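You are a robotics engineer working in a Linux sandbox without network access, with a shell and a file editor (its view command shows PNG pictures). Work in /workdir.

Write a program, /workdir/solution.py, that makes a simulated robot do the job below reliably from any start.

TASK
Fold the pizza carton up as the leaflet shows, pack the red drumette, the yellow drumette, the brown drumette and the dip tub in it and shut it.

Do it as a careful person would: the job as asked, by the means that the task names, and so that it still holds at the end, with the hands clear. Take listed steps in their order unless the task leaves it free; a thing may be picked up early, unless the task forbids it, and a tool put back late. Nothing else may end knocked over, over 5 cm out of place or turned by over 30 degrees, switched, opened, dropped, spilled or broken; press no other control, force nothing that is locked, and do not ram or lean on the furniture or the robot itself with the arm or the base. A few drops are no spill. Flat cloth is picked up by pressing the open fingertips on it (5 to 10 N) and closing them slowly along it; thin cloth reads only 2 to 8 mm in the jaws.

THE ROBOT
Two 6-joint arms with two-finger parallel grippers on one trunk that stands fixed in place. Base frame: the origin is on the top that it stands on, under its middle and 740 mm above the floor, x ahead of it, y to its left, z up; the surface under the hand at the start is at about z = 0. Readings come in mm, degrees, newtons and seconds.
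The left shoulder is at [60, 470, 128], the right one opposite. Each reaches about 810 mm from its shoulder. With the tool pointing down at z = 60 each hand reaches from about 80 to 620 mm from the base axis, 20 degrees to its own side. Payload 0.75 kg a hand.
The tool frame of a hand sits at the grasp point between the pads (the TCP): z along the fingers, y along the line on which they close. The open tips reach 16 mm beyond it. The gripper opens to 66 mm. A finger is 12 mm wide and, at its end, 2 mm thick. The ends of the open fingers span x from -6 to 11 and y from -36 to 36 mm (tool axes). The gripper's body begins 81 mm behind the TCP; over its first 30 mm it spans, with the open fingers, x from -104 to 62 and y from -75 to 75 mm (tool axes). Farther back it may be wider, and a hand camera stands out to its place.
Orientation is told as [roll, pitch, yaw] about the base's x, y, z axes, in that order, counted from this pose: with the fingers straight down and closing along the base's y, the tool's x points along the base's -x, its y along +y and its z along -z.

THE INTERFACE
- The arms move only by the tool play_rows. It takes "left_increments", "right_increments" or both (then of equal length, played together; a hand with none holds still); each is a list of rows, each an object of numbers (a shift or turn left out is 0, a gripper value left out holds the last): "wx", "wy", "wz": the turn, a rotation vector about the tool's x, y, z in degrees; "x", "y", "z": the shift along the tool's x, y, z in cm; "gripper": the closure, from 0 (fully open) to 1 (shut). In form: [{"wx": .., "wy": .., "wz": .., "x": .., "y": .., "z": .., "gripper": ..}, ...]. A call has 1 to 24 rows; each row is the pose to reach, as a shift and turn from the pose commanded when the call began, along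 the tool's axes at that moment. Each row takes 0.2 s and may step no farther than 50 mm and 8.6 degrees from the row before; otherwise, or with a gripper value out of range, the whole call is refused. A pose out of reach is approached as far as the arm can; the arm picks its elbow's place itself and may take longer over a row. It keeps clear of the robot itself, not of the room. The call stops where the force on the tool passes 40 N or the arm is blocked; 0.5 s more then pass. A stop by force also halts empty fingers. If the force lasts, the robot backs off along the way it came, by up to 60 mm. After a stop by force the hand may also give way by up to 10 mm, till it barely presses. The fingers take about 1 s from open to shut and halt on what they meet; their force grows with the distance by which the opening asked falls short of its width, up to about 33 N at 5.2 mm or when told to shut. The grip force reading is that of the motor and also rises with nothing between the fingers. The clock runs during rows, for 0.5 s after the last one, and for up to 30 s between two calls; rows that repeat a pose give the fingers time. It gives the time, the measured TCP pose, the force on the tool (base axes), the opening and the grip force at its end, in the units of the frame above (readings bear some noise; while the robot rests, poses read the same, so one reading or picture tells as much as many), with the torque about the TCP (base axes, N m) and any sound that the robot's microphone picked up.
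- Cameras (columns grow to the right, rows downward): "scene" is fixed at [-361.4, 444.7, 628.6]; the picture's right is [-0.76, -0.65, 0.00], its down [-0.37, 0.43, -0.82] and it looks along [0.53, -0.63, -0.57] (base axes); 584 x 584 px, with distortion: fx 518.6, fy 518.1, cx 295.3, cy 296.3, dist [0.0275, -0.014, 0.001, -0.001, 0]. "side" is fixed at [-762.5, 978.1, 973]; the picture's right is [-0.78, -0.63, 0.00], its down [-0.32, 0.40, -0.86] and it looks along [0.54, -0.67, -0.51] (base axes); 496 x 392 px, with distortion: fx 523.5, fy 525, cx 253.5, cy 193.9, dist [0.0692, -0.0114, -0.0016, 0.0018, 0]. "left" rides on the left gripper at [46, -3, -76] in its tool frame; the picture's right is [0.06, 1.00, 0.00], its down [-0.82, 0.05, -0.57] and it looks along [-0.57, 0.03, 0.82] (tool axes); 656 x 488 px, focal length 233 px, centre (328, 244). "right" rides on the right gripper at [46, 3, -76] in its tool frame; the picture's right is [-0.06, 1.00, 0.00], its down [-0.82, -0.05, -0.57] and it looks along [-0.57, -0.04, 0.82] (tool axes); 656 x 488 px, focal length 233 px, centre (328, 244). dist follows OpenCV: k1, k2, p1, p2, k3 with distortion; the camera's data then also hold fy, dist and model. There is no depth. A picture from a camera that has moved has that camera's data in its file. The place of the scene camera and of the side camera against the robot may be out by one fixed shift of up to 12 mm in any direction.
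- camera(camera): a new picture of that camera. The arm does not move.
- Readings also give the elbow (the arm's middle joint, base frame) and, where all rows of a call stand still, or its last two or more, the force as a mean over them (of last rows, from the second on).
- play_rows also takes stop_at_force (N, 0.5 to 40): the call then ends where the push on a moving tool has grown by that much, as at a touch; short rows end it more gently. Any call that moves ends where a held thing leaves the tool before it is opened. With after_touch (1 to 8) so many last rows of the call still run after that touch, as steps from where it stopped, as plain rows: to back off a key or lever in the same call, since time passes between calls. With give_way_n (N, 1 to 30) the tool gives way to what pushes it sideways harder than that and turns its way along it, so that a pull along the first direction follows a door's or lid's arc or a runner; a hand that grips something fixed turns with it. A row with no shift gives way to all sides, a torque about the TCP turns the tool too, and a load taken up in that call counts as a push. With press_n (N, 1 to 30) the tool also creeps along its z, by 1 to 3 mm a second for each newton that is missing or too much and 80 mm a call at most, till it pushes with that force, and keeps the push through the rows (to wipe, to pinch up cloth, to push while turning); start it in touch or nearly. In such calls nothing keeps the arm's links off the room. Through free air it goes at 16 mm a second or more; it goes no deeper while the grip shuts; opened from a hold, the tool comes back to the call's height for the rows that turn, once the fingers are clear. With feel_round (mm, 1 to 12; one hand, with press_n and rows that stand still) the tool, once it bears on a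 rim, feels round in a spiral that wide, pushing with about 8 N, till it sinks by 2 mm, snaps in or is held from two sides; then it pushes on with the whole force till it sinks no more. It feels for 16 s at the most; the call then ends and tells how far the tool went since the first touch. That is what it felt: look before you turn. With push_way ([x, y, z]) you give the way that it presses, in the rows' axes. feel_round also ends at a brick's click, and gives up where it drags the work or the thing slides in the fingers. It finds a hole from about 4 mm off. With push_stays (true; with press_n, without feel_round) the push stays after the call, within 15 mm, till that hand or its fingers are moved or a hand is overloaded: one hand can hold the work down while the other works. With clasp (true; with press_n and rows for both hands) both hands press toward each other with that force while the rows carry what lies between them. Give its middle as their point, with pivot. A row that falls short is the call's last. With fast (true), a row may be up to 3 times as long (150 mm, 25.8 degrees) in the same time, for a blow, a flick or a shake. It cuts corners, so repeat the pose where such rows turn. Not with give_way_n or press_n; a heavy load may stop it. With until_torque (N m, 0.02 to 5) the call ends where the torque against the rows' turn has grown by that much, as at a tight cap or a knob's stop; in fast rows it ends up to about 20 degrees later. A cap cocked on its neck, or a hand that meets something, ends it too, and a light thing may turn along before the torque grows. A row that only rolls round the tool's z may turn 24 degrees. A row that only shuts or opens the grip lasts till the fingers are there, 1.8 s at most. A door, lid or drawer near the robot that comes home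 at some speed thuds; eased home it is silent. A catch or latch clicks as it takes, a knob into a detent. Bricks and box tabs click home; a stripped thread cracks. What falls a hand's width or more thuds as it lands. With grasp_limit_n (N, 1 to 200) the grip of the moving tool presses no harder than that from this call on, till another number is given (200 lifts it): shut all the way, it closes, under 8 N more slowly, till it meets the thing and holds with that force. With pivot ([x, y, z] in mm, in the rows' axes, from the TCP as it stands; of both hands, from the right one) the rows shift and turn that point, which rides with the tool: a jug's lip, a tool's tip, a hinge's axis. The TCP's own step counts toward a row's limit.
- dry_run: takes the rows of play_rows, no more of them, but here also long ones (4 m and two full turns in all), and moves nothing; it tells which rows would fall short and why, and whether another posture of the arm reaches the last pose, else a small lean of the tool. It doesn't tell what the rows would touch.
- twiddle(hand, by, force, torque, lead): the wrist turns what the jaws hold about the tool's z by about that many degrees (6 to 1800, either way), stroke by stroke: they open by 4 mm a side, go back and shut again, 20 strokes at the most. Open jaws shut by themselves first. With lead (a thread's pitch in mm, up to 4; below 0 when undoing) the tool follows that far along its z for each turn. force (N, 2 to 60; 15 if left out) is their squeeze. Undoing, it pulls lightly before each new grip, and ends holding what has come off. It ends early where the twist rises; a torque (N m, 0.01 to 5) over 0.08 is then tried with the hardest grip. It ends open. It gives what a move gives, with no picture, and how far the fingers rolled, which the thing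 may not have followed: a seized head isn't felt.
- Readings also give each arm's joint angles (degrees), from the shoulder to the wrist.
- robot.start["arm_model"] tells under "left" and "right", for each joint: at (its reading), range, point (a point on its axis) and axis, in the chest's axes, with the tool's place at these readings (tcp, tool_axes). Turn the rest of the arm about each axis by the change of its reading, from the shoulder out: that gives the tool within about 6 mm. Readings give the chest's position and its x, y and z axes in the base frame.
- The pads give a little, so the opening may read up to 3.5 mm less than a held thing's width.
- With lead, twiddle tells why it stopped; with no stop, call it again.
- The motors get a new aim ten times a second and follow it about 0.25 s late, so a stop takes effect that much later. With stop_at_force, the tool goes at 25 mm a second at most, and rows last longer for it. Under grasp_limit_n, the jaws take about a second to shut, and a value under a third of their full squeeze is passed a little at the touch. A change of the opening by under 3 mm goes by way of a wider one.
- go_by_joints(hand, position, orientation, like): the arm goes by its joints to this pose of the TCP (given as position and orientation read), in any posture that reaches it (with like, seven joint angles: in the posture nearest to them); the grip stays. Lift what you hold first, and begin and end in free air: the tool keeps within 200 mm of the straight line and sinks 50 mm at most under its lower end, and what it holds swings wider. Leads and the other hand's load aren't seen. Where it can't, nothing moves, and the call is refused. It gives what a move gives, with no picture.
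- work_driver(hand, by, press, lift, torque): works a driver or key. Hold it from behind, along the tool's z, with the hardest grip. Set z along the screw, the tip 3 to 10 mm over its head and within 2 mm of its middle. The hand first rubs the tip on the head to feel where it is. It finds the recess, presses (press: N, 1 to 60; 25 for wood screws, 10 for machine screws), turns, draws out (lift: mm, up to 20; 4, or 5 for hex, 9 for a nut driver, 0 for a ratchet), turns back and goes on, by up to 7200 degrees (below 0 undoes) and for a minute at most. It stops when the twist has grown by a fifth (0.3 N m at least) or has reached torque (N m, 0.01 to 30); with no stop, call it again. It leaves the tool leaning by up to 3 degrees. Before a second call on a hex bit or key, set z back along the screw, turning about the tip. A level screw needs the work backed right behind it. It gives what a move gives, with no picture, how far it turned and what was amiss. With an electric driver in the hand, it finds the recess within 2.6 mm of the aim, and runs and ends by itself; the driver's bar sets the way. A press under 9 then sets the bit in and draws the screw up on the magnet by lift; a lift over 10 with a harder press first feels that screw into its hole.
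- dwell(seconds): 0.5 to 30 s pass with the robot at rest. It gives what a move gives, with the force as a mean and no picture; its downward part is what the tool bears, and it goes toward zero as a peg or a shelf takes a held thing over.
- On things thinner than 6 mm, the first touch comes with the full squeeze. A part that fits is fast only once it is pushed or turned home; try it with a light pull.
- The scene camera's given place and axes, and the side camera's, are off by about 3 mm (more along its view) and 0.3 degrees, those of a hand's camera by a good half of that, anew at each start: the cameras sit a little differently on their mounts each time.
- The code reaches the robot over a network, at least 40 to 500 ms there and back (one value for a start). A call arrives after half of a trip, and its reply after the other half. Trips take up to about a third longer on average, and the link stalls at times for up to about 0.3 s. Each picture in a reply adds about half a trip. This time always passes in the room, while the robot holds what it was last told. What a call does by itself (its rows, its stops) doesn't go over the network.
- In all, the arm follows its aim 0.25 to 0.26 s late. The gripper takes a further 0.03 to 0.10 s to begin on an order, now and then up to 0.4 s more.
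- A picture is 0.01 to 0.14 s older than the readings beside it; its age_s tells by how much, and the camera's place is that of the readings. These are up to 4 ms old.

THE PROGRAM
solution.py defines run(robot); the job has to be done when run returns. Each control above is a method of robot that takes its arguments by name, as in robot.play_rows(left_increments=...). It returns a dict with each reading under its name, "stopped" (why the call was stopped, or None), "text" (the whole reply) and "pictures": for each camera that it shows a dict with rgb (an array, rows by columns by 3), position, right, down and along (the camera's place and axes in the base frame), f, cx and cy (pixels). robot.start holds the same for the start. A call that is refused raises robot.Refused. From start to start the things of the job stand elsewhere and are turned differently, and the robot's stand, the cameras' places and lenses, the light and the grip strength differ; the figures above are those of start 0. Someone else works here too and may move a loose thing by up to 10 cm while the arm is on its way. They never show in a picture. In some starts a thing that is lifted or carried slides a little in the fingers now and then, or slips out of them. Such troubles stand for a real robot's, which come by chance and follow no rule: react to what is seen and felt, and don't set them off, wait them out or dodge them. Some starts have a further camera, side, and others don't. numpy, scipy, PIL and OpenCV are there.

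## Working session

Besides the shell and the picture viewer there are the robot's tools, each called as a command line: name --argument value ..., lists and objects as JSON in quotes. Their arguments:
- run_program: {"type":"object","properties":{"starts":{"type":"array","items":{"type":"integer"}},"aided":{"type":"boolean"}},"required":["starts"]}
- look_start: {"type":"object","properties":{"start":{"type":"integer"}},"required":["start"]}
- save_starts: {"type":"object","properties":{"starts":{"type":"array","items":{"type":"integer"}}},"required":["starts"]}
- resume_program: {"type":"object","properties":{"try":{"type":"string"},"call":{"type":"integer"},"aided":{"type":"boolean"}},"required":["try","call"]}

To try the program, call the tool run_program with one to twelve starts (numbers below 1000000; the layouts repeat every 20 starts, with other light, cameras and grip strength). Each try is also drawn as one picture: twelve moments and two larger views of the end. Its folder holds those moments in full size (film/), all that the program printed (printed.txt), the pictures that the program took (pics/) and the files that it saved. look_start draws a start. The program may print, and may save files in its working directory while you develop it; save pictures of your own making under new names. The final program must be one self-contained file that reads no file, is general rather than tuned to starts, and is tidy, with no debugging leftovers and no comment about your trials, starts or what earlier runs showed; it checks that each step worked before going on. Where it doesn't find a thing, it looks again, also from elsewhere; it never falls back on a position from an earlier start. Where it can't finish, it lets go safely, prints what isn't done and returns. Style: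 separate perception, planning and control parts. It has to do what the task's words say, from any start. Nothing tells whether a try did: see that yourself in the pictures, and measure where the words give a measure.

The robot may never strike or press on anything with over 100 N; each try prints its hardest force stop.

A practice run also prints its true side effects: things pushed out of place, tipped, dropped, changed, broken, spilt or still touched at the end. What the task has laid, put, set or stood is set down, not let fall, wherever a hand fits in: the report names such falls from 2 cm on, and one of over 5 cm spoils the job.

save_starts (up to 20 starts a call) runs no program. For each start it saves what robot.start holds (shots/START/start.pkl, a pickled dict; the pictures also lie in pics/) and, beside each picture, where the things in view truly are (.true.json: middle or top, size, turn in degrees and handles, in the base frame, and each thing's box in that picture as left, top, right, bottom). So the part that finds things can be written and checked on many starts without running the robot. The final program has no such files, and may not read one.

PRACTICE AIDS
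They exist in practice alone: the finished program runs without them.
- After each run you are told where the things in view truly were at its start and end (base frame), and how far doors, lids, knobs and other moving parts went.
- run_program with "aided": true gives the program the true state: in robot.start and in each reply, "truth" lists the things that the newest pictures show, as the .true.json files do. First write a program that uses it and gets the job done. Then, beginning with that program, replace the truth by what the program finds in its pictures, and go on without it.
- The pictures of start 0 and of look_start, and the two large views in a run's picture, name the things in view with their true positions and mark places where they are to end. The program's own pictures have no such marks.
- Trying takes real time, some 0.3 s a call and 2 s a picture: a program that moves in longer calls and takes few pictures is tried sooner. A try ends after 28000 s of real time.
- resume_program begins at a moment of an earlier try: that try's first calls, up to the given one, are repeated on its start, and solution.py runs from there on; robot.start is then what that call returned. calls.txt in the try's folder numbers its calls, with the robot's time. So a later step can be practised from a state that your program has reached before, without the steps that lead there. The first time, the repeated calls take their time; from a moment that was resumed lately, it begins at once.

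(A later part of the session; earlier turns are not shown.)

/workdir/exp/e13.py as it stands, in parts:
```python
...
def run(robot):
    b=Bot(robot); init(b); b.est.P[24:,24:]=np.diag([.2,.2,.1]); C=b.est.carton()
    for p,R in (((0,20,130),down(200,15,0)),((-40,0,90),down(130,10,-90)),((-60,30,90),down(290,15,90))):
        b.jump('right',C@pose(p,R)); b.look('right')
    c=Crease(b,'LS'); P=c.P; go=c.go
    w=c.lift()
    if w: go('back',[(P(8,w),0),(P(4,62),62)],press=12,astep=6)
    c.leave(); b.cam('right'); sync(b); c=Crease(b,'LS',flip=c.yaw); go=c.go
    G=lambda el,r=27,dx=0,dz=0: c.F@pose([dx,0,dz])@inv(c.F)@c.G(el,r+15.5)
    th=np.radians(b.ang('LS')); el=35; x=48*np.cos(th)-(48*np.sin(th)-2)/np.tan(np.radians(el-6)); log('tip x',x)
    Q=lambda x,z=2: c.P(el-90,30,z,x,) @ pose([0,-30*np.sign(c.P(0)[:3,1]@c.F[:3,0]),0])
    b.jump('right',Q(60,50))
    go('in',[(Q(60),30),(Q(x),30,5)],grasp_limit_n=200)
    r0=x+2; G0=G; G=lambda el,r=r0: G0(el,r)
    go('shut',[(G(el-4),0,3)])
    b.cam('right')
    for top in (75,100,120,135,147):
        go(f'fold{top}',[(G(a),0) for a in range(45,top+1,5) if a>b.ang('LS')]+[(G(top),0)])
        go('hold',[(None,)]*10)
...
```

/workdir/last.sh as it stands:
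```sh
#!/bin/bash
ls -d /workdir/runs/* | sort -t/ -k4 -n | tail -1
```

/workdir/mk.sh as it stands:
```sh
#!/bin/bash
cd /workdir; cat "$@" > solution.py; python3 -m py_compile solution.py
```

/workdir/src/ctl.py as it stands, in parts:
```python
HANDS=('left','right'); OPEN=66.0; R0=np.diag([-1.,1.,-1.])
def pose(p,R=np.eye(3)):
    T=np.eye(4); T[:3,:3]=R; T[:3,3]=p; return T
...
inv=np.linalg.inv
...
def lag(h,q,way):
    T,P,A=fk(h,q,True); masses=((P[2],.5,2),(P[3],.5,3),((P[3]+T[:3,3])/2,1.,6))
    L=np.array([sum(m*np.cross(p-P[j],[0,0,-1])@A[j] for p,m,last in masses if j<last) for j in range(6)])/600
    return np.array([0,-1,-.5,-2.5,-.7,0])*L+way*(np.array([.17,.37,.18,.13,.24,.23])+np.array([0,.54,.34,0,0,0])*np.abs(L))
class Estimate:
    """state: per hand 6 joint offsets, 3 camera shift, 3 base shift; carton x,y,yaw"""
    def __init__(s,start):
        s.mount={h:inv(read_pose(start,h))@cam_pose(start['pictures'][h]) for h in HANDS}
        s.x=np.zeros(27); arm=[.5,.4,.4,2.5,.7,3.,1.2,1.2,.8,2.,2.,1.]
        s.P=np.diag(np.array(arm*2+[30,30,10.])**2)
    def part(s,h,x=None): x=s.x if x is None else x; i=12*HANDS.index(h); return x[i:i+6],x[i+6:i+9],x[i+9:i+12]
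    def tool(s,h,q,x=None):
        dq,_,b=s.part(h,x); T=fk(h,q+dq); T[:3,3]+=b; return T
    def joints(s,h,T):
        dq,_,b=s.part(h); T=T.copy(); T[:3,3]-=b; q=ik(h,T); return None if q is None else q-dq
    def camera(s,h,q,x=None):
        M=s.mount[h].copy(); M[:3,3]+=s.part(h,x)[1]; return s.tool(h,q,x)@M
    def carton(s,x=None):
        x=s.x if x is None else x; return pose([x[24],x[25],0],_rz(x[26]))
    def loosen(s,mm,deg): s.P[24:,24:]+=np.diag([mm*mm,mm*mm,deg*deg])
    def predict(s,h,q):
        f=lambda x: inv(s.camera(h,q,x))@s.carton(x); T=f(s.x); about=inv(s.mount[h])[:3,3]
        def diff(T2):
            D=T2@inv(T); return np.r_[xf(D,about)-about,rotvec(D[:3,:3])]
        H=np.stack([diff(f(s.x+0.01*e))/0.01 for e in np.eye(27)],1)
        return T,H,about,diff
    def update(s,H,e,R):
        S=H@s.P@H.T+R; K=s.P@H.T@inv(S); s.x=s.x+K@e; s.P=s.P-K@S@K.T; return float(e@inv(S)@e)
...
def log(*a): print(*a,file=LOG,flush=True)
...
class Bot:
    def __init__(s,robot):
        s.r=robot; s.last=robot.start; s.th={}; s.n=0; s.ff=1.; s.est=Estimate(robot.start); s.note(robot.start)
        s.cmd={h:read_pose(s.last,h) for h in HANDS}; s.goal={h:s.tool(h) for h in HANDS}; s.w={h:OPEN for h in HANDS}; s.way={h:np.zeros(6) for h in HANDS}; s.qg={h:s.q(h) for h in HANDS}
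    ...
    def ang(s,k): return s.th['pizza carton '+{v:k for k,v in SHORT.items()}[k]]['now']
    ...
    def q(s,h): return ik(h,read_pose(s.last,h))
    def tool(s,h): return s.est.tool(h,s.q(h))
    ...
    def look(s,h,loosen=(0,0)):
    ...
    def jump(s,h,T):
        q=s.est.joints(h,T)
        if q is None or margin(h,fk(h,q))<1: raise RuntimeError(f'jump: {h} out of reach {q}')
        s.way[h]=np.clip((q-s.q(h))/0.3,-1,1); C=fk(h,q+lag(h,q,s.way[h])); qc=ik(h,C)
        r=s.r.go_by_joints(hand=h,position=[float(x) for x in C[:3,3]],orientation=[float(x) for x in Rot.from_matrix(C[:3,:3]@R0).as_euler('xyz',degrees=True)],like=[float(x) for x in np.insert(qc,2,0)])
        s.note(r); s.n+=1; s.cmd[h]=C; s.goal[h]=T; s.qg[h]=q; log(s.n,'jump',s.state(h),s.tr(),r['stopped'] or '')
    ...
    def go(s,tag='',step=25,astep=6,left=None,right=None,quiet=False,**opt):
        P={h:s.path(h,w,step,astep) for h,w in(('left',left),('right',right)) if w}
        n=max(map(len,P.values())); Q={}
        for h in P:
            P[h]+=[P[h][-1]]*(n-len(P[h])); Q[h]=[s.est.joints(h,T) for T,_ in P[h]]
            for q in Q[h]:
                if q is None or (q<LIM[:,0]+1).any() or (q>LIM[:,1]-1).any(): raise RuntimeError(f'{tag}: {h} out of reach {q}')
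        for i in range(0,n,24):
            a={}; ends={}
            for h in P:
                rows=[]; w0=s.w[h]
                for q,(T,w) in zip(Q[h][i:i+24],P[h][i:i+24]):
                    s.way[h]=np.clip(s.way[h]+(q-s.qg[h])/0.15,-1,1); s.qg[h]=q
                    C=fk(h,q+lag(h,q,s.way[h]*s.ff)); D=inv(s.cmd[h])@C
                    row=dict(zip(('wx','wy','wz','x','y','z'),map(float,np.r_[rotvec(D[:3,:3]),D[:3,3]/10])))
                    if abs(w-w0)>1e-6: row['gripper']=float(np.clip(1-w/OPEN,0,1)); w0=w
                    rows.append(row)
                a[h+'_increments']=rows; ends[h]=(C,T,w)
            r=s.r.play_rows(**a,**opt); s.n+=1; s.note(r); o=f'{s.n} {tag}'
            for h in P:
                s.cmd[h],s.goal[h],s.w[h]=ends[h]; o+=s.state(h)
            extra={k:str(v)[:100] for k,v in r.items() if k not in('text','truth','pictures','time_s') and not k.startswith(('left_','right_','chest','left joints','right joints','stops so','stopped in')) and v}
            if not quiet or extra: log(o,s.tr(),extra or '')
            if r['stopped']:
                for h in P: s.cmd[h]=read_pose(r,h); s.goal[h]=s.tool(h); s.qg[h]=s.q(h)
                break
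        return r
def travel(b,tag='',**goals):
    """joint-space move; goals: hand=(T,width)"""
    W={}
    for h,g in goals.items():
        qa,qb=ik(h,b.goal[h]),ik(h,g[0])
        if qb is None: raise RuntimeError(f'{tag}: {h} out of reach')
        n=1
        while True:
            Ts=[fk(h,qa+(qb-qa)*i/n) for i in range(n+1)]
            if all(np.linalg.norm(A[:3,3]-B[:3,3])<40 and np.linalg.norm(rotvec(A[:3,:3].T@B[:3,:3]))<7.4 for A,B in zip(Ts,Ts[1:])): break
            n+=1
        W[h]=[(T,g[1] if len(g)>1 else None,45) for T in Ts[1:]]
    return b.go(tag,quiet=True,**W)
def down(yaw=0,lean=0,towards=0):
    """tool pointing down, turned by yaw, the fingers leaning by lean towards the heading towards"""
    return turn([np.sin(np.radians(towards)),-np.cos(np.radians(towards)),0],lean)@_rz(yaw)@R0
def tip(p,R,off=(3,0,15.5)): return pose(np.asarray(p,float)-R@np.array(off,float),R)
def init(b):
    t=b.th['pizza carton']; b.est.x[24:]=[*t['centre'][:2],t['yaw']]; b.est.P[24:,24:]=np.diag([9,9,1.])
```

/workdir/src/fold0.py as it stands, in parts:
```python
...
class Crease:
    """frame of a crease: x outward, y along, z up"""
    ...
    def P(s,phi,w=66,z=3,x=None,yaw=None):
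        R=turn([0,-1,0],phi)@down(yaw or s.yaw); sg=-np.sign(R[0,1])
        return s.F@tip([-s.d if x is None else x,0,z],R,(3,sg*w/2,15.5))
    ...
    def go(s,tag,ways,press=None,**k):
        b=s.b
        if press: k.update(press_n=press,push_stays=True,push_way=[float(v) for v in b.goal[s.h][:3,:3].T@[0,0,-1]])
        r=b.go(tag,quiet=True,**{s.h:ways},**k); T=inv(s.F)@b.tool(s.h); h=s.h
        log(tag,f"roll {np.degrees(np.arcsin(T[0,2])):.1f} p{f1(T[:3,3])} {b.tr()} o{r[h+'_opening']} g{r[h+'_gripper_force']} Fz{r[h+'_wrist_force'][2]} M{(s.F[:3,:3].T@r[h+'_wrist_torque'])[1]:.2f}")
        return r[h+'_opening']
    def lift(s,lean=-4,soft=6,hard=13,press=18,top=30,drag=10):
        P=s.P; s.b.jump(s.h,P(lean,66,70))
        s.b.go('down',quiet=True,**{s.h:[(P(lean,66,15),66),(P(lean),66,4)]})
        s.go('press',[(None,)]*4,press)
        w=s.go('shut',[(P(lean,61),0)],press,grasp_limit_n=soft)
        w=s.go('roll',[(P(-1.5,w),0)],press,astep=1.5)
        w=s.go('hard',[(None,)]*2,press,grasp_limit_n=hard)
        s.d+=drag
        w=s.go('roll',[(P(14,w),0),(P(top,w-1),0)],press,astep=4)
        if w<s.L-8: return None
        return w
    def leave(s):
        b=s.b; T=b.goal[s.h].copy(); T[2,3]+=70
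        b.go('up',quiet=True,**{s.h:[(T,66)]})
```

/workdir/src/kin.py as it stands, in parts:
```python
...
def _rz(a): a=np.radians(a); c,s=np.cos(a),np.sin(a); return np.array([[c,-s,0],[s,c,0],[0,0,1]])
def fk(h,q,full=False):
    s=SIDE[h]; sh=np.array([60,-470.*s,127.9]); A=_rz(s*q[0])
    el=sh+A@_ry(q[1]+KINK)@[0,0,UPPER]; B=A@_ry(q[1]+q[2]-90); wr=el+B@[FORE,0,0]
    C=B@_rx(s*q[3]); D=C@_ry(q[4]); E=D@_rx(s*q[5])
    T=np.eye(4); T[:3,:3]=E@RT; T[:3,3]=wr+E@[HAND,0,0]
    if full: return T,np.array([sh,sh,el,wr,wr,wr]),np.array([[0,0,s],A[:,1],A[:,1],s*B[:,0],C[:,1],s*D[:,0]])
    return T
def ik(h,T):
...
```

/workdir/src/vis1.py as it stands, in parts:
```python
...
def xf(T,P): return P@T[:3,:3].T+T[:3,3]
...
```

```bash
cd /workdir && tail -n +8 $(./last.sh)/log.txt
```

```text
7 jump  R[-112.2 -2.0 83.1] e[0.3 1.0 -0.1] r[0.3 0.0 0.2] F[3.4 2.5 -0.2] o66.1 g0.0 C[142, -191, 2] y-159  
press roll -3.7 p[21.5 2.6 16.7] C[142, -191, 2] y-159  o64.8 g0.0 Fz21.4 M-0.43
shut roll -3.0 p[20.7 3.4 16.2] C[140, -193, 2] y-159  o50.5 g2.4 Fz3.3 M0.04
roll roll 0.4 p[19.5 3.7 17.5] C[138, -193, 2] y-159 LS3  o47.1 g7.0 Fz20.2 M0.73
hard roll 0.5 p[19.3 3.8 17.6] C[138, -193, 2] y-159 LS4  o46.9 g12.8 Fz19.9 M0.59
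roll roll 33.1 p[3.6 7.6 28.3] C[135, -192, 2] y-158 LS36  o45.0 g13.1 Fz25.1 M0.32
back roll 5.4 p[14.3 8.1 20.6] C[126, -198, 2] y-157 LS11  o62.3 g0.0 Fz17.3 M0.45
LS margin (38.163176948676835, 90)
tip x 34.03883994769845
17 jump  R[-155.6 -2.6 70.6] e[-0.0 0.4 -0.6] r[0.2 0.2 -0.1] F[5.6 1.6 0.3] o66.0 g0.1 C[124, -201, 2] y-157 LS11  
in roll -51.5 p[47.6 4.8 43.6] C[124, -201, 2] y-157 LS11  o30.0 g0.1 Fz15.7 M-1.64
shut roll -56.4 p[49.0 3.8 51.6] C[124, -201, 2] y-157 LS11  o0.2 g23.4 Fz27.3 M-2.79
fold75 roll -15.0 p[13.6 -1.2 51.6] C[124, -201, 2] y-157 LS11  o0.2 g23.2 Fz-0.7 M0.12
hold roll -15.0 p[13.1 -1.3 51.6] C[124, -201, 2] y-157 LS11  o0.2 g23.2 Fz-0.1 M0.10
back roll -49.2 p[40.3 0.8 39.9] C[124, -201, 2] y-157 LS11  o0.2 g23.1 Fz8.9 M-0.94
open roll -49.5 p[40.7 1.3 40.0] C[124, -201, 2] y-157 LS11  o30.1 g0.0 Fz7.8 M-0.70
shut roll -49.5 p[40.9 1.2 40.0] C[124, -201, 2] y-157 LS11  o0.0 g25.7 Fz7.1 M-0.72
fold100 roll 10.0 p[-9.3 -0.5 53.2] C[124, -201, 2] y-157 LS11  o0.0 g25.6 Fz-0.4 M0.13
hold roll 9.9 p[-9.7 -0.8 53.0] C[124, -201, 2] y-157 LS11  o0.0 g25.5 Fz-0.3 M0.10
back roll -34.8 p[28.1 -1.2 43.2] C[124, -201, 2] y-157 LS11  o0.0 g26.0 Fz-0.7 M-0.15
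open roll -35.2 p[28.7 -1.0 43.4] C[124, -201, 2] y-157 LS11  o30.1 g0.1 Fz0.0 M-0.12
shut roll -35.2 p[29.0 -0.6 43.3] C[124, -201, 2] y-157 LS11  o0.0 g25.9 Fz0.1 M-0.12
fold120 roll 29.8 p[-25.4 -0.5 46.0] C[124, -201, 2] y-157 LS11  o0.0 g26.5 Fz-0.8 M-0.01
hold roll 29.8 p[-25.8 -0.8 45.9] C[124, -201, 2] y-157 LS11  o0.0 g25.6 Fz-0.2 M0.00
back roll -19.8 p[16.9 -1.2 49.4] C[124, -201, 2] y-157 LS11  o0.0 g26.2 Fz0.2 M-0.14
open roll -20.1 p[17.6 0.2 49.3] C[124, -201, 2] y-157 LS11  o30.1 g0.0 Fz0.4 M-0.19
shut roll -20.1 p[18.0 -0.2 49.3] C[124, -201, 2] y-157 LS11  o0.1 g26.1 Fz0.5 M-0.13
fold135 roll 44.9 p[-35.8 0.8 37.7] C[124, -201, 2] y-157 LS11  o0.1 g25.8 Fz2.3 M0.10
hold roll 44.9 p[-36.1 -0.1 37.3] C[124, -201, 2] y-157 LS11  o0.1 g25.9 Fz2.0 M0.11
back roll -9.8 p[8.5 -0.5 51.8] C[124, -201, 2] y-157 LS11  o0.1 g25.3 Fz-0.8 M-0.13
open roll -10.1 p[8.7 0.2 52.1] C[124, -201, 2] y-157 LS11  o30.1 g0.1 Fz-0.8 M-0.15
shut roll -10.1 p[9.0 0.3 52.2] C[124, -201, 2] y-157 LS11  o0.0 g25.5 Fz-0.4 M-0.14
fold147 roll 56.8 p[-43.8 1.8 29.2] C[124, -201, 2] y-157 LS11  o0.0 g25.6 Fz2.3 M0.15
hold roll 56.9 p[-44.0 1.1 28.4] C[124, -201, 2] y-157 LS11  o0.0 g25.6 Fz1.7 M0.13
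back roll -2.9 p[1.3 -0.6 52.5] C[124, -201, 2] y-157 LS11  o0.0 g26.1 Fz-0.5 M-0.13
open roll -3.1 p[2.0 -0.1 52.5] C[124, -201, 2] y-157 LS11  o30.4 g0.0 Fz-0.6 M-0.09
shut roll -3.1 p[2.6 -0.1 52.6] C[124, -201, 2] y-157 LS11  o0.0 g26.2 Fz-0.4 M-0.12
fold roll 56.7 p[-43.0 1.3 30.2] C[124, -201, 2] y-157 LS11  o0.0 g25.8 Fz2.3 M0.13
back roll 2.2 p[-3.0 0.2 53.1] C[124, -201, 2] y-157 LS11  o0.0 g26.0 Fz-0.7 M-0.10
open roll 1.8 p[-3.0 0.8 53.4] C[124, -201, 2] y-157 LS11  o29.9 g0.1 Fz-0.4 M-0.09
wait roll 1.8 p[-1.6 1.3 53.6] C[124, -201, 2] y-157 LS11  o29.9 g0.0 Fz0.3 M-0.07
wait roll 1.7 p[-1.5 1.0 53.0] C[124, -201, 2] y-157 LS11  o29.9 g0.0 Fz1.0 M0.00
wait roll 1.6 p[-1.2 1.2 53.0] C[124, -201, 2] y-157 LS11  o29.9 g0.1 Fz0.7 M-0.03
```

View /workdir/runs/027_start17/film.png

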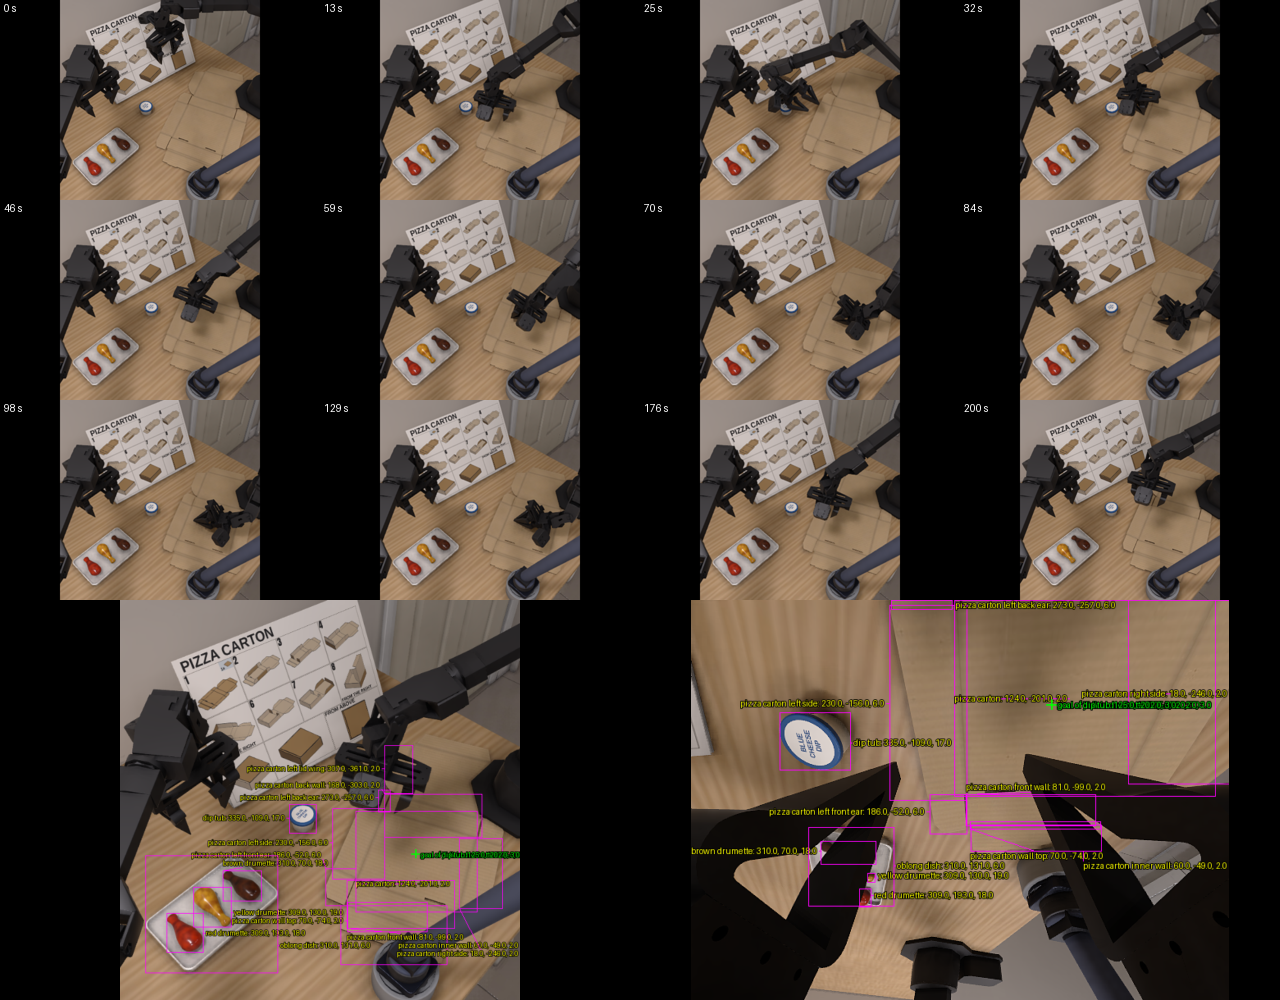

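```bash
cd /workdir && sed -i "s/'LS'/'RS'/g" exp/e13.py && sed -i "s/go('back',\[(P(8,w),0),(P(4,62),62)\]/go('back',[(P(14,w),0),(P(8,62),62)]/" exp/e13.py && sed -i "s/^    b.cam('right')$/    b.cam('right')\n    if b.last['right_opening']<1: return/" exp/e13.py && ./mk.sh src/kin.py src/vis0.py src/vis1.py src/ctl.py src/fold0.py exp/e13.py
```

```text
(no output)
```

run_program --starts '[17]' --aided true

```text
start 17: the program ran to its end; ended at 27 s after 20 calls; force stops 3, the hardest at 63 N; side effects: none; picture: runs/028_start17/film.png
truly, at the start (base frame, mm): pizza carton middle [142.0, -191.0, 2.0], turned -159.0 degrees; red drumette middle [309.0, 193.0, 18.0], turned -4.0 degrees; pizza carton inside top [143.0, -193.0, 3.0], turned -159.0 degrees; yellow drumette middle [309.0, 130.0, 19.0], turned 178.0 degrees; brown drumette middle [310.0, 70.0, 18.0], turned 4.0 degrees; dip tub middle [354.0, -98.0, 17.0], turned -83.0 degrees; leaflet middle [525.0, -262.0, 133.0], turned -99.0 degrees; oblong dish middle [310.0, 131.0, 6.0], turned 0.0 degrees; pizza carton left back ear middle [289.0, -254.0, 2.0], turned to 0.0 degrees (shut 90.0, open 0.0); pizza carton left side middle [251.0, -150.0, 2.0], turned to 0.0 degrees (shut 90.0, open 0.0); pizza carton left lid wing middle [319.0, -359.0, 2.0], turned to 0.0 degrees (shut 90.0, open 0.0); pizza carton left front ear middle [211.0, -45.0, 2.0], turned to -0.0 degrees (shut 90.0, open 0.0); pizza carton back wall middle [181.0, -295.0, 2.0], turned to -0.0 degrees (shut 90.0, open 0.0); pizza carton lid middle [219.0, -394.0, 2.0], turned to 0.0 degrees (shut 90.0, open 0.0); pizza carton inner wall middle [84.0, -37.0, 2.0], turned to 0.0 degrees (shut 90.0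, open 0.0); pizza carton wall top middle [94.0, -62.0, 2.0], turned to -0.0 degrees (shut 90.0, open 0.0)
truly, at the end (base frame, mm): pizza carton middle [164.0, -182.0, 2.0], turned -162.0 degrees; red drumette middle [309.0, 193.0, 18.0], turned -4.0 degrees; pizza carton inside top [164.0, -184.0, 3.0], turned -162.0 degrees; yellow drumette middle [309.0, 130.0, 19.0], turned 178.0 degrees; brown drumette middle [310.0, 70.0, 18.0], turned 4.0 degrees; dip tub middle [354.0, -98.0, 17.0], turned -83.0 degrees; pizza carton right side middle [54.0, -218.0, 2.0], turned to 0.1 degrees (shut 90.0, open 0.0); pizza carton right back ear middle [89.0, -323.0, 2.0], turned to 0.5 degrees (shut 90.0, open 0.0); pizza carton right front ear middle [19.0, -112.0, 2.0], turned to 0.1 degrees (shut 90.0, open 0.0); pizza carton back wall middle [199.0, -287.0, 2.0], turned to 0.0 degrees (shut 90.0, open 0.0); pizza carton front wall middle [129.0, -77.0, 2.0], turned to 0.0 degrees (shut 90.0, open 0.0); pizza carton wall top middle [121.0, -51.0, 2.0], turned to -0.0 degrees (shut 90.0, open 0.0); oblong dish middle [310.0, 131.0, 6.0], turned 0.0 degrees; pizza carton inner wall middle [112.0, -25.0, 2.0], turned to -0.0 degrees (shut 90.0, open 0.0); pizza carton right lid wing middle [133.0, -423.0, 2.0], turned to 0.0 degrees (shut 90.0, open 0.0); pizza carton left front ear middle [238.0, -39.0, 2.0], turned to 0.1 degrees (shut 90.0, open 0.0)
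truly, parts that move: pizza carton left back ear turns from 90 (shut) to 0 (open) degrees: 0 at the start, 0 to 0 on the way, 0 at the end; pizza carton left side turns from 90 (shut) to 0 (open) degrees: 0 at the start, 0 to 0 on the way, -0 at the end; pizza carton left lid wing turns from 90 (shut) to 0 (open) degrees: 0 at the start, 0 to 0 on the way, 0 at the end; pizza carton left front ear turns from 90 (shut) to 0 (open) degrees: -0 at the start, -0 to 0.1 on the way, 0.1 at the end; pizza carton back wall turns from 90 (shut) to 0 (open) degrees: -0 at the start, -0 to 0.1 on the way, 0 at the end; pizza carton lid turns from 90 (shut) to 0 (open) degrees: 0 at the start, 0 to 0 on the way, 0 at the end; pizza carton inner wall turns from 90 (shut) to 0 (open) degrees: 0 at the start, 0 to 0 on the way, -0 at the end; pizza carton wall top turns from 90 (shut) to 0 (open) degrees: -0 at the start, -0 to -0 on the way, -0 at the end
```

```bash
cd /workdir && tail -n +8 $(./last.sh)/log.txt
```

```text
7 jump  R[111.6 -3.6 83.3] e[-0.9 -0.6 0.1] r[0.2 -0.1 0.1] F[-0.9 -3.6 0.1] o66.1 g0.0 C[142, -191, 2] y-159  
9 press R[115.0 -3.4 16.8] e[2.5 -0.4 0.6] r[-0.2 0.1 0.8] F[0.9 2.0 8.1] o66.1 g0.0 C[142, -191, 2] y-159  {'stopped': 'stopped in row 4 (right hand): the force on the tool passed its limit at 46 N (the readings are from'}
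press roll -4.1 p[23.5 -3.4 16.8] C[142, -191, 2] y-159  o66.1 g0.0 Fz8.1 M-0.35
shut roll -4.0 p[18.0 -3.7 17.7] C[146, -190, 2] y-160  o54.8 g0.6 Fz0.0 M-0.01
11 roll R[108.7 -5.6 16.5] e[2.4 -2.6 -1.3] r[-1.0 1.0 0.4] F[2.4 0.2 5.8] o47.6 g0.0 C[152, -188, 2] y-161  {'stopped': 'stopped in row 2 (right hand): the force on the tool passed its limit at 63 N (the readings are from'}
roll roll -2.5 p[17.2 -5.6 16.5] C[152, -188, 2] y-161  o47.6 g0.0 Fz5.8 M0.16
hard roll -3.0 p[15.1 -9.4 16.4] C[151, -184, 2] y-161  o45.2 g1.7 Fz26.4 M0.43
13 roll R[105.2 -11.5 17.5] e[25.3 -8.5 -10.0] r[-2.1 32.1 -1.0] F[-0.7 -2.4 1.6] o44.8 g0.2 C[152, -183, 2] y-161  {'stopped': 'stopped in row 2 (right hand): the force on the tool passed its limit at 47 N (the readings are from'}
roll roll -2.1 p[13.7 -11.5 17.5] C[152, -183, 2] y-161  o44.8 g0.2 Fz1.6 M-0.05
back roll 7.1 p[8.5 -11.2 21.6] C[163, -181, 2] y-162  o60.8 g0.0 Fz15.9 M0.24
RS margin (39.69591486406921, 270)
tip x 51.456886927786556
17 jump  R[155.7 -2.9 70.5] e[0.1 0.1 -0.7] r[-0.0 -0.3 -0.1] F[-0.6 -1.0 2.2] o64.1 g0.0 C[164, -182, 2] y-162  
in roll -54.7 p[56.3 -4.6 26.1] C[164, -182, 2] y-162  o29.7 g0.2 Fz0.1 M0.10
shut roll -58.6 p[59.9 -0.6 38.0] C[164, -182, 2] y-162  o0.0 g26.3 Fz-1.8 M-0.12
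```

```bash
cd /workdir && cat > exp/e14.py <<'E'
import pickle
def run(robot):
    b=Bot(robot); init(b); b.est.P[24:,24:]=np.diag([.2,.2,.1]); C=b.est.carton(); D=[]
    for p,R in (((0,20,130),down(200,15,0)),((-40,0,90),down(130,10,-90))):
        b.jump('right',C@pose(p,R)); b.look('right')
    def rec(h,tag):
        r=b.last; D.append(dict(h=h,tag=tag,cmd=ik(h,b.cmd[h]),q=b.q(h),qr=r[h+'_joint angles'],F=r[h+'_wrist_force'],M=r[h+'_wrist_torque'],qg=b.qg[h].copy(),way=b.way[h].copy())); return r[h+'_wrist_force'][2]
    for h,p,R in (('right',(335,-215),down(20,0,0)),('right',(-25,-250),down(90,0,0)),('right',(200,40),down(90,25,90)),('right',(-20,-180),down(150,30,0)),('left',(190,70),down(-70,10,180)),('left',(170,240),down(-50,25,0))):
        if h=='left' and b.goal['right'][1,3]>-300: b.jump('right',pose((300,-330,200),down(20)))
        b.jump(h,tip((*p,60),R)); b.go('',quiet=True,**{h:[(tip((*p,10),R),0),(None,),(None,)]}); rec(h,'free')
        z=10; F=0; out=[]
        while F<24 and z>-25:
            z-=2.5; r=b.go('',quiet=True,**{h:[(tip((*p,z),R),0),(None,),(None,)]}); F=rec(h,'down'); out.append(F)
            if r['stopped']: break
        log(h,p,'z',z,out)
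        if not r['stopped']:
            for dx,dy,a in ((5,0,0),(-5,0,0),(0,5,0),(0,-5,0),(0,0,0)):
                r=b.go('',quiet=True,**{h:[(tip((p[0]+dx,p[1]+dy,z),R),0,2),(None,),(None,)]}); rec(h,'side')
                if r['stopped']: break
        b.go('',quiet=True,**{h:[(tip((*p,70),R),66)]})
    pickle.dump(D,open('stiff.pkl','wb'))
E
./mk.sh src/kin.py src/vis0.py src/vis1.py src/ctl.py src/fold0.py exp/e14.py
```

```text
(no output)
```

run_program --starts '[17]' --aided true

```text
start 17: the program ran to its end; ended at 145 s after 93 calls; force stops 1, the hardest at 50 N; side effects: none; picture: runs/029_start17/film.png
truly, at the start (base frame, mm): pizza carton middle [142.0, -191.0, 2.0], turned -159.0 degrees; red drumette middle [309.0, 193.0, 18.0], turned -4.0 degrees; pizza carton inside top [143.0, -193.0, 3.0], turned -159.0 degrees; yellow drumette middle [309.0, 130.0, 19.0], turned 178.0 degrees; brown drumette middle [310.0, 70.0, 18.0], turned 4.0 degrees; dip tub middle [354.0, -98.0, 17.0], turned -83.0 degrees; leaflet middle [525.0, -262.0, 133.0], turned -99.0 degrees; oblong dish middle [310.0, 131.0, 6.0], turned 0.0 degrees; pizza carton left back ear middle [289.0, -254.0, 2.0], turned to 0.0 degrees (shut 90.0, open 0.0); pizza carton left side middle [251.0, -150.0, 2.0], turned to 0.0 degrees (shut 90.0, open 0.0); pizza carton left lid wing middle [319.0, -359.0, 2.0], turned to 0.0 degrees (shut 90.0, open 0.0); pizza carton left front ear middle [211.0, -45.0, 2.0], turned to -0.0 degrees (shut 90.0, open 0.0); pizza carton back wall middle [181.0, -295.0, 2.0], turned to -0.0 degrees (shut 90.0, open 0.0); pizza carton lid middle [219.0, -394.0, 2.0], turned to 0.0 degrees (shut 90.0, open 0.0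); pizza carton inner wall middle [84.0, -37.0, 2.0], turned to 0.0 degrees (shut 90.0, open 0.0); pizza carton wall top middle [94.0, -62.0, 2.0], turned to -0.0 degrees (shut 90.0, open 0.0)
truly, at the end (base frame, mm): pizza carton middle [142.0, -191.0, 2.0], turned -159.0 degrees; red drumette middle [309.0, 193.0, 18.0], turned -4.0 degrees; pizza carton inside top [143.0, -193.0, 3.0], turned -159.0 degrees; yellow drumette middle [309.0, 130.0, 19.0], turned 178.0 degrees; brown drumette middle [310.0, 70.0, 18.0], turned 4.0 degrees; dip tub middle [354.0, -98.0, 17.0], turned -83.0 degrees; oblong dish middle [310.0, 131.0, 6.0], turned 0.0 degrees; pizza carton left lid wing middle [319.0, -359.0, 2.0], turned to 0.0 degrees (shut 90.0, open 0.0); pizza carton left back ear middle [289.0, -254.0, 2.0], turned to 0.0 degrees (shut 90.0, open 0.0); pizza carton lid middle [219.0, -394.0, 2.0], turned to 0.0 degrees (shut 90.0, open 0.0); pizza carton back wall middle [181.0, -295.0, 2.0], turned to -0.0 degrees (shut 90.0, open 0.0); leaflet middle [525.0, -262.0, 133.0], turned -99.0 degrees; pizza carton lid flap middle [254.0, -488.0, 2.0], turned to 0.0 degrees (shut 90.0, open 0.0); pizza carton left side middle [251.0, -150.0, 2.0], turned to 0.0 degrees (shut 90.0, open 0.0); pizza carton right lid wing middle [121.0, -434.0, 2.0], turned to 0.0 degrees (shut 90.0, open 0.0); pizza carton inner wall middle [84.0, -37.0, 2.0], turned to 0.0 degrees (shut 90.0, open 0.0)
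truly, parts that move: pizza carton left back ear turns from 90 (shut) to 0 (open) degrees: 0 at the start, 0 to 0 on the way, 0 at the end; pizza carton left side turns from 90 (shut) to 0 (open) degrees: 0 at the start, 0 to 0 on the way, 0 at the end; pizza carton left lid wing turns from 90 (shut) to 0 (open) degrees: 0 at the start, 0 to 0 on the way, 0 at the end; pizza carton left front ear turns from 90 (shut) to 0 (open) degrees: -0 at the start, -0 to -0 on the way, -0 at the end; pizza carton back wall turns from 90 (shut) to 0 (open) degrees: -0 at the start, -0 to -0 on the way, -0 at the end; pizza carton lid turns from 90 (shut) to 0 (open) degrees: 0 at the start, 0 to 0 on the way, 0 at the end; pizza carton inner wall turns from 90 (shut) to 0 (open) degrees: 0 at the start, 0 to 0 on the way, 0 at the end; pizza carton wall top turns from 90 (shut) to 0 (open) degrees: -0 at the start, -0 to -0 on the way, -0 at the end
```

```bash
cd /workdir && grep -v jump $(./last.sh)/log.txt; cat > tmp/t7.py <<'E'
import pickle,sys,glob
exec(open('src/kin.py').read())
np.set_printoptions(precision=2,suppress=True,linewidth=160)
D=pickle.load(open(sys.argv[1]+'/stiff.pkl','rb'))
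X=[];Y=[];G=[]
for d in D:
    T,P,A=fk(d['h'],d['q'],True)
    tau=np.array([(np.cross((T[:3,3]-P[j])/1000,d['F'])+d['M'])@A[j] for j in range(6)])
    masses=((P[2],.5,2),(P[3],.5,3),((P[3]+T[:3,3])/2,1.,6))
    L=np.array([sum(m*np.cross(p-P[j],[0,0,-1])@A[j] for p,m,last in masses if j<last) for j in range(6)])/600
    X.append(d['cmd']-d['q']);Y.append(-tau);G.append(L)
X,Y,G=map(np.array,(X,Y,G))
for h in('right','left'):
  m=np.array([d['h']==h for d in D])
  for j in range(6):
    A=np.c_[Y[m,j],G[m,j],np.ones(m.sum())]; c=np.linalg.lstsq(A,X[m,j],rcond=None)[0]
    print(h,j,'deg/Nm,grav,const',c,'kp',round(57.3/c[0]),'res',np.std(X[m,j]-A@c).round(3),'sd',X[m,j].std().round(2))
for i in range(0,16): print(D[i]['tag'],X[i],Y[i],D[i]['F'])
E
python3 tmp/t7.py $(./last.sh)
```

```text
2 look right q0.48 n62 m5.9 d[5.3 -2.5 -3.5 0.7 2.2 2.8] carton[142.0 -191.1 -159.1] C[142, -191, 2] y-159 
4 look right q0.55 n52 m3.6 d[0.8 1.9 1.0 -0.1 -0.2 0.2] carton[142.0 -191.1 -159.2] C[142, -191, 2] y-159 
right (335, -215) z -10.0 [2.4, 2.1, 2.7, 1.2, 12.0, 18.4, 23.3, 27.9]
right (-25, -250) z -5.0 [1.7, 2.9, 2.5, 1.4, 18.6, 33.1]
right (200, 40) z -17.5 [1.5, 1.6, 1.2, 10.9, 16.0, 17.6, 16.5, 22.4, 23.3, 23.3, 30.0]
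right (-20, -180) z -7.5 [1.9, 2.4, 1.8, 5.2, 11.5, 19.4, 26.8]
left (190, 70) z -10.0 [1.6, 1.8, 1.2, 1.7, 10.4, 18.4, 22.5, 27.7]
left (170, 240) z 0.0 [2.8, 4.7, 16.0, 33.5]
92  L[-174.8 -392.3 20.0] e[4.1 -1.6 5.1] r[0.1 0.5 -0.2] F[0.2 0.0 0.2] o0.0 g0.1 C[142, -191, 2] y-159  {'stopped': 'stopped in row 3 (left hand): the force on the tool passed its limit at 50 N (the readings are from '}
right 0 deg/Nm,grav,const [0.44 0.   0.11] kp 132 res 0.198 sd 0.37
right 1 deg/Nm,grav,const [ 0.2  -0.51  0.07] kp 287 res 0.52 sd 0.78
right 2 deg/Nm,grav,const [ 0.22 -0.79  0.2 ] kp 266 res 0.242 sd 0.45
right 3 deg/Nm,grav,const [ 0.58 -3.21 -0.09] kp 100 res 0.181 sd 0.29
right 4 deg/Nm,grav,const [ 0.22 -2.11 -0.34] kp 263 res 0.359 sd 0.49
right 5 deg/Nm,grav,const [2.3  0.   0.22] kp 25 res 0.352 sd 0.36
left 0 deg/Nm,grav,const [ 0.3   0.   -0.13] kp 191 res 0.126 sd 0.27
left 1 deg/Nm,grav,const [ 0.15 -0.35  0.01] kp 374 res 0.486 sd 0.67
left 2 deg/Nm,grav,const [ 0.16 -3.04  1.59] kp 353 res 0.215 sd 0.4
left 3 deg/Nm,grav,const [ 0.52 -5.67  0.05] kp 110 res 0.112 sd 0.22
left 4 deg/Nm,grav,const [ 0.24 13.25 -0.02] kp 242 res 0.254 sd 0.45
left 5 deg/Nm,grav,const [ 2.05  0.   -0.2 ] kp 28 res 0.293 sd 0.3
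free [-0.1  -0.09 -0.05  0.03 -0.32 -0.24] [ 0.32  0.89  1.1   0.11  0.25 -0.01] [1.9, 0.6, 2.2]
down [-0.09 -0.12 -0.04  0.02 -0.31 -0.2 ] [-0.13  0.94  1.12 -0.08  0.22 -0.01] [1.1, 1.5, 2.4]
down [-0.15 -0.25  0.02  0.11 -0.28 -0.29] [-0.19  0.87  1.18 -0.11  0.29 -0.04] [1.2, 1.9, 2.1]
down [-0.11 -0.08 -0.05  0.1  -0.37 -0.23] [ 0.16  0.87  0.58  0.06 -0.12 -0.01] [0.5, -0.1, 2.7]
down [-0.12 -0.09 -0.03  0.08 -0.38 -0.21] [0.12 0.48 0.71 0.07 0.16 0.01] [1.3, 0.7, 1.2]
down [-0.1   0.14  0.03  0.08 -0.68 -0.18] [-0.23  4.14  2.   -0.1  -0.52  0.03] [-1.6, -0.8, 12.0]
down [-0.04  0.45  0.11 -0.04 -1.04 -0.04] [-0.22  6.27  2.76 -0.19 -0.95 -0.03] [-3.0, -1.9, 18.4]
down [-0.06  0.8   0.16  0.   -1.34 -0.09] [-0.2   7.57  2.27 -0.17 -1.84 -0.04] [-6.0, -4.7, 23.3]
down [-0.03  1.17  0.18 -0.07 -1.6  -0.01] [ 0.05  8.9   2.35 -0.07 -2.41 -0.03] [-7.2, -6.8, 27.9]
side [-0.38  1.53 -1.16 -0.37 -1.25 -0.1 ] [-1.22  5.98 -3.   -0.47 -4.38 -0.03] [-18.0, -12.1, 22.5]
side [ 0.74 -0.49 -0.03  0.14 -0.36  0.61] [ 0.7   3.15  2.72  0.22  0.28 -0.  ] [3.1, 0.3, 8.4]
side [ 0.69  1.67 -1.38  0.34 -0.82  0.48] [ 1.26  5.81 -3.17  0.63 -4.49  0.04] [-13.5, -17.2, 22.5]
side [-0.45 -0.58  0.09 -0.38 -0.59 -0.08] [-1.37  3.2   2.16 -0.66 -0.14 -0.01] [-1.9, 3.2, 9.1]
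side [ 0.28  1.41 -0.92 -0.01 -0.61  0.51] [ 0.26  6.01 -1.64  0.12 -3.62  0.04] [-12.0, -12.2, 21.8]
free [ 0.41 -0.38  0.07 -0.12  0.07  0.71] [-0.14  0.53  0.55 -0.11 -0.09 -0.02] [-0.7, 0.0, 2.7]
down [ 0.41 -0.4   0.09 -0.07 -0.06  0.7 ] [-0.04  0.27  0.21 -0.02 -0.14  0.  ] [-0.1, -0.1, 1.7]
```

```bash
cd /workdir
python3 - <<'E'
s=open('src/ctl.py').read()
s=s.replace("class Estimate:","""GIVE=np.array([.44,.21,.22,.55,.25,2.2])
def spring(h,q,force,at=(3,0,15.5)):
    T,P,A=fk(h,q,True); p=xf(T,np.array(at,float))
    return GIVE*np.array([np.cross((p-P[j])/1000,force)@A[j] for j in range(6)])
class Estimate:""")
s=s.replace("s.ff=1.;","s.ff=1.; s.push={h:0. for h in HANDS}; s.push0={h:0. for h in HANDS}; s.at={h:(3,0,15.5) for h in HANDS};")
s=s.replace("""                for q,(T,w) in zip(Q[h][i:i+24],P[h][i:i+24]):
""","""                for q,(T,w) in zip(Q[h][i:i+24],P[h][i:i+24]):
                    s.push0[h]+=np.clip(s.push[h]-s.push0[h],-12,6)
""")
s=s.replace("C=fk(h,q+lag(h,q,s.way[h]*s.ff)); D","C=fk(h,q+lag(h,q,s.way[h]*s.ff)+spring(h,q,[0,0,-s.push0[h]],s.at[h])); D")
s=s.replace("s.goal[h]=s.tool(h); s.qg[h]=s.q(h)\n                break","s.goal[h]=s.tool(h); s.qg[h]=s.q(h); s.push0[h]=0\n                break")
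s=s.replace("def travel(","""def bear(b,h,target,at=(3,0,15.5)):
    b.at[h]=at; b.push[h]=max(b.push[h],0.5*target); out=[]
    for k in range(6):
        r=b.go('',quiet=True,**{h:[(None,)]*(2+int(np.ceil(abs(b.push[h]-b.push0[h])/6)))}); F=r[h+'_wrist_force'][2]; out.append((round(b.push[h]),F))
        if abs(F-target)<3: break
        b.push[h]+=np.clip((target-F)*0.8,-8,8)
    log('bear',out)
def travel(""")
open('src/ctl.py','w').write(s)
s=open('src/fold0.py').read()
a=s.index('    def lift'); b=s.index('    def leave')
s=s[:a]+'''    def inner(s,w): return (3,-np.sign(s.P(0)[:3,1]@s.F[:3,0])*w/2,15.5)
    def lift(s,lean=-4,soft=6,hard=13,press=22,top=30,drag=10,astep=4):
        P=s.P; b=s.b; h=s.h; b.jump(h,P(lean,66,70))
        b.go('down',quiet=True,**{h:[(P(lean,66,15),66),(P(lean),66,4)]})
        bear(b,h,press*0.7,(3,0,15.5))
        w=s.go('shut',[(P(lean,61),0)],grasp_limit_n=soft)
        b.at[h]=s.inner(w)
        w=s.go('roll',[(P(-1.5,w),0)],astep=1.5)
        bear(b,h,press,s.inner(w))
        w=s.go('hard',[(None,)]*2,grasp_limit_n=hard)
        s.d+=drag
        w=s.go('roll',[(P(14,w),0),(P(top,w-1),0)],astep=astep)
        if w<s.L-8: return None
        s.go('back',[(P(14,w),0),(P(8,62),62)],astep=6)
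        return w
'''+s[b:]
s=s.replace("b=s.b; T=b.goal[s.h].copy(); T[2,3]+=70\n        b.go('up',quiet=True,**{s.h:[(T,66)]})","b=s.b; T=b.goal[s.h].copy(); T[2,3]+=70; b.push[s.h]=0\n        b.go('up',quiet=True,**{s.h:[(None,66),(None,),(T,66)]},grasp_limit_n=200)")
open('src/fold0.py','w').write(s)
s=open('exp/e13.py').read()
s=s.replace("    if w: go('back',[(P(14,w),0),(P(8,62),62)],press=12,astep=6)\n","")
s=s.replace("    th=np.radians","    if b.ang('RS')<7: return\n    th=np.radians")
open('exp/e13.py','w').write(s)
E
./mk.sh src/kin.py src/vis0.py src/vis1.py src/ctl.py src/fold0.py exp/e13.py
```

```text
(no output)
```

run_program --starts '[17]' --aided true

```text
start 17: the program ran to its end; ended at 27 s after 18 calls; force stops 0; side effects: none; picture: runs/030_start17/film.png
truly, at the start (base frame, mm): pizza carton middle [142.0, -191.0, 2.0], turned -159.0 degrees; red drumette middle [309.0, 193.0, 18.0], turned -4.0 degrees; pizza carton inside top [143.0, -193.0, 3.0], turned -159.0 degrees; yellow drumette middle [309.0, 130.0, 19.0], turned 178.0 degrees; brown drumette middle [310.0, 70.0, 18.0], turned 4.0 degrees; dip tub middle [354.0, -98.0, 17.0], turned -83.0 degrees; leaflet middle [525.0, -262.0, 133.0], turned -99.0 degrees; oblong dish middle [310.0, 131.0, 6.0], turned 0.0 degrees; pizza carton left back ear middle [289.0, -254.0, 2.0], turned to 0.0 degrees (shut 90.0, open 0.0); pizza carton left side middle [251.0, -150.0, 2.0], turned to 0.0 degrees (shut 90.0, open 0.0); pizza carton left lid wing middle [319.0, -359.0, 2.0], turned to 0.0 degrees (shut 90.0, open 0.0); pizza carton left front ear middle [211.0, -45.0, 2.0], turned to -0.0 degrees (shut 90.0, open 0.0); pizza carton back wall middle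 [181.0, -295.0, 2.0], turned to -0.0 degrees (shut 90.0, open 0.0); pizza carton lid middle [219.0, -394.0, 2.0], turned to 0.0 degrees (shut 90.0, open 0.0); pizza carton inner wall middle [84.0, -37.0, 2.0], turned to 0.0 degrees (shut 90.0, open 0.0); pizza carton wall top middle [94.0, -62.0, 2.0], turned to -0.0 degrees (shut 90.0, open 0.0)
truly, at the end (base frame, mm): pizza carton middle [174.0, -181.0, 2.0], turned -160.0 degrees; red drumette middle [309.0, 193.0, 18.0], turned -4.0 degrees; pizza carton inside top [175.0, -182.0, 3.0], turned -160.0 degrees; yellow drumette middle [309.0, 130.0, 19.0], turned 178.0 degrees; brown drumette middle [310.0, 70.0, 18.0], turned 4.0 degrees; dip tub middle [354.0, -98.0, 17.0], turned -83.0 degrees; pizza carton right side middle [65.0, -220.0, 2.0], turned to 0.0 degrees (shut 90.0, open 0.0); pizza carton right back ear middle [103.0, -323.0, 2.0], turned to 0.5 degrees (shut 90.0, open 0.0); pizza carton right front ear middle [28.0, -114.0, 2.0], turned to 0.4 degrees (shut 90.0, open 0.0); pizza carton back wall middle [212.0, -285.0, 2.0], turned to 0.0 degrees (shut 90.0, open 0.0); pizza carton front wall middle [137.0, -76.0, 2.0], turned to 0.2 degrees (shut 90.0, open 0.0); pizza carton wall top middle [128.0, -51.0, 2.0], turned to 0.0 degrees (shut 90.0, open 0.0); oblong dish middle [310.0, 131.0, 6.0], turned 0.0 degrees; pizza carton inner wall middle [119.0, -25.0, 2.0], turned to 0.0 degrees (shut 90.0, open 0.0); pizza carton right lid wing middle [149.0, -423.0, 2.0], turned to 0.1 degrees (shut 90.0, open 0.0); pizza carton left side middle [283.0, -142.0, 2.0], turned to 0.0 degrees (shut 90.0, open 0.0)
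truly, parts that move: pizza carton left back ear turns from 90 (shut) to 0 (open) degrees: 0 at the start, 0 to 0 on the way, 0 at the end; pizza carton left side turns from 90 (shut) to 0 (open) degrees: 0 at the start, 0 to 0 on the way, 0 at the end; pizza carton left lid wing turns from 90 (shut) to 0 (open) degrees: 0 at the start, 0 to 0 on the way, 0 at the end; pizza carton left front ear turns from 90 (shut) to 0 (open) degrees: -0 at the start, -0 to -0 on the way, -0 at the end; pizza carton back wall turns from 90 (shut) to 0 (open) degrees: -0 at the start, -0 to -0 on the way, 0 at the end; pizza carton lid turns from 90 (shut) to 0 (open) degrees: 0 at the start, 0 to 0 on the way, 0 at the end; pizza carton inner wall turns from 90 (shut) to 0 (open) degrees: 0 at the start, 0 to 0 on the way, 0 at the end; pizza carton wall top turns from 90 (shut) to 0 (open) degrees: -0 at the start, -0 to -0 on the way, 0 at the end
```

```bash
cd /workdir && tail -n +8 $(./last.sh)/log.txt
```

```text
7 jump  R[111.7 -3.4 83.9] e[-0.8 -0.4 0.8] r[0.0 -0.0 0.0] F[-0.9 -3.6 0.0] o66.1 g0.0 C[142, -191, 2] y-159  
bear [(8, 25.0), (0, 14.6)]
shut roll -3.3 p[23.5 -3.0 16.3] C[142, -191, 2] y-159  o59.0 g2.8 Fz8.9 M-0.40
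roll roll -1.3 p[18.4 -3.0 17.1] C[152, -188, 2] y-160  o39.3 g3.1 Fz2.4 M0.04
bear [(11, 10.2), (19, 20.6)]
hard roll -1.1 p[18.7 -3.3 17.1] C[154, -188, 2] y-160  o33.8 g12.3 Fz20.8 M0.28
roll roll 30.5 p[-14.3 3.3 18.0] C[164, -188, 2] y-160  o0.0 g26.1 Fz0.2 M0.08
RS margin (39.129973888446585, 270)
```

```bash
cd /workdir && python3 - <<'E'
s=open('src/fold0.py').read()
a=s.index('    def lift'); b=s.index('    def leave')
s=s[:a]+'''    def Q(s,phi,w,x,z):
        T=s.P(phi,w,z,x); return T@pose([0,2*s.inner(w)[1],0])
    def lift(s,lean=-4.5,hard=13,press=20,top=30,drag=12,astep=4,d=2.5,shove=5):
        P=s.P; Q=s.Q; b=s.b; h=s.h; w=s.L+d; b.jump(h,Q(lean,w+10,s.L+8,70))
        b.go('down',quiet=True,**{h:[(Q(lean,w+10,s.L+8,12),w+10),(None,w),(Q(lean,w,s.L+8,3),w,4),(Q(lean,w,s.L+8,0),w,1.5)]})
        s.go('shove',[(Q(lean,w,s.L-shove,0),w,3)])
        s.d=d+shove; b.at[h]=s.inner(w); b.push[h]=press
        s.go('press',[(P(-2.8,w),w)]+[(None,)]*4,astep=1)
        w=s.go('hard',[(None,0),(None,)],grasp_limit_n=hard)
        d0=s.d
        w=s.go('roll',[(P(14,w,3,-d0-drag*.6),0),(P(top,w-1,3,-d0-drag),0)],astep=astep); s.d+=drag
        if w<s.L-8: return None
        s.go('back',[(P(14,w),0),(P(8,62),62)],astep=6)
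        return w
'''+s[b:]
open('src/fold0.py','w').write(s)
s=open('exp/e13.py').read()
s=s.replace("Q=lambda x,z=2: c.P(el-90,30,z,x,) @ pose([0,-30*np.sign(c.P(0)[:3,1]@c.F[:3,0]),0])","Q=lambda x,z=2: c.Q(el-90,30,x,z)")
open('exp/e13.py','w').write(s)
E
./mk.sh src/kin.py src/vis0.py src/vis1.py src/ctl.py src/fold0.py exp/e13.py; python3 - <<'E'
import os; os.chdir('/workdir/tmp')
exec(open('/workdir/solution.py').read())
class B: pass
b=B(); b.est=B(); b.est.carton=lambda: pose([140,-190,0],_rz(180))
for n in('RS','LS'):
  c=Crease(b,n)
  for phi in (-4,-55):
    T=inv(c.F)@c.Q(phi,30,40,2); print(xf(T,np.array([[3,15,15.5],[3,-15,15.5]])).round(1))
E
```

```text
[[40.  -0.   2. ]
 [10.1  0.   4.1]]
[[40.  -0.   2. ]
 [22.8  0.  26.6]]
[[10.1 -0.   4.1]
 [40.  -0.   2. ]]
[[22.8 -0.  26.6]
 [40.  -0.   2. ]]
```

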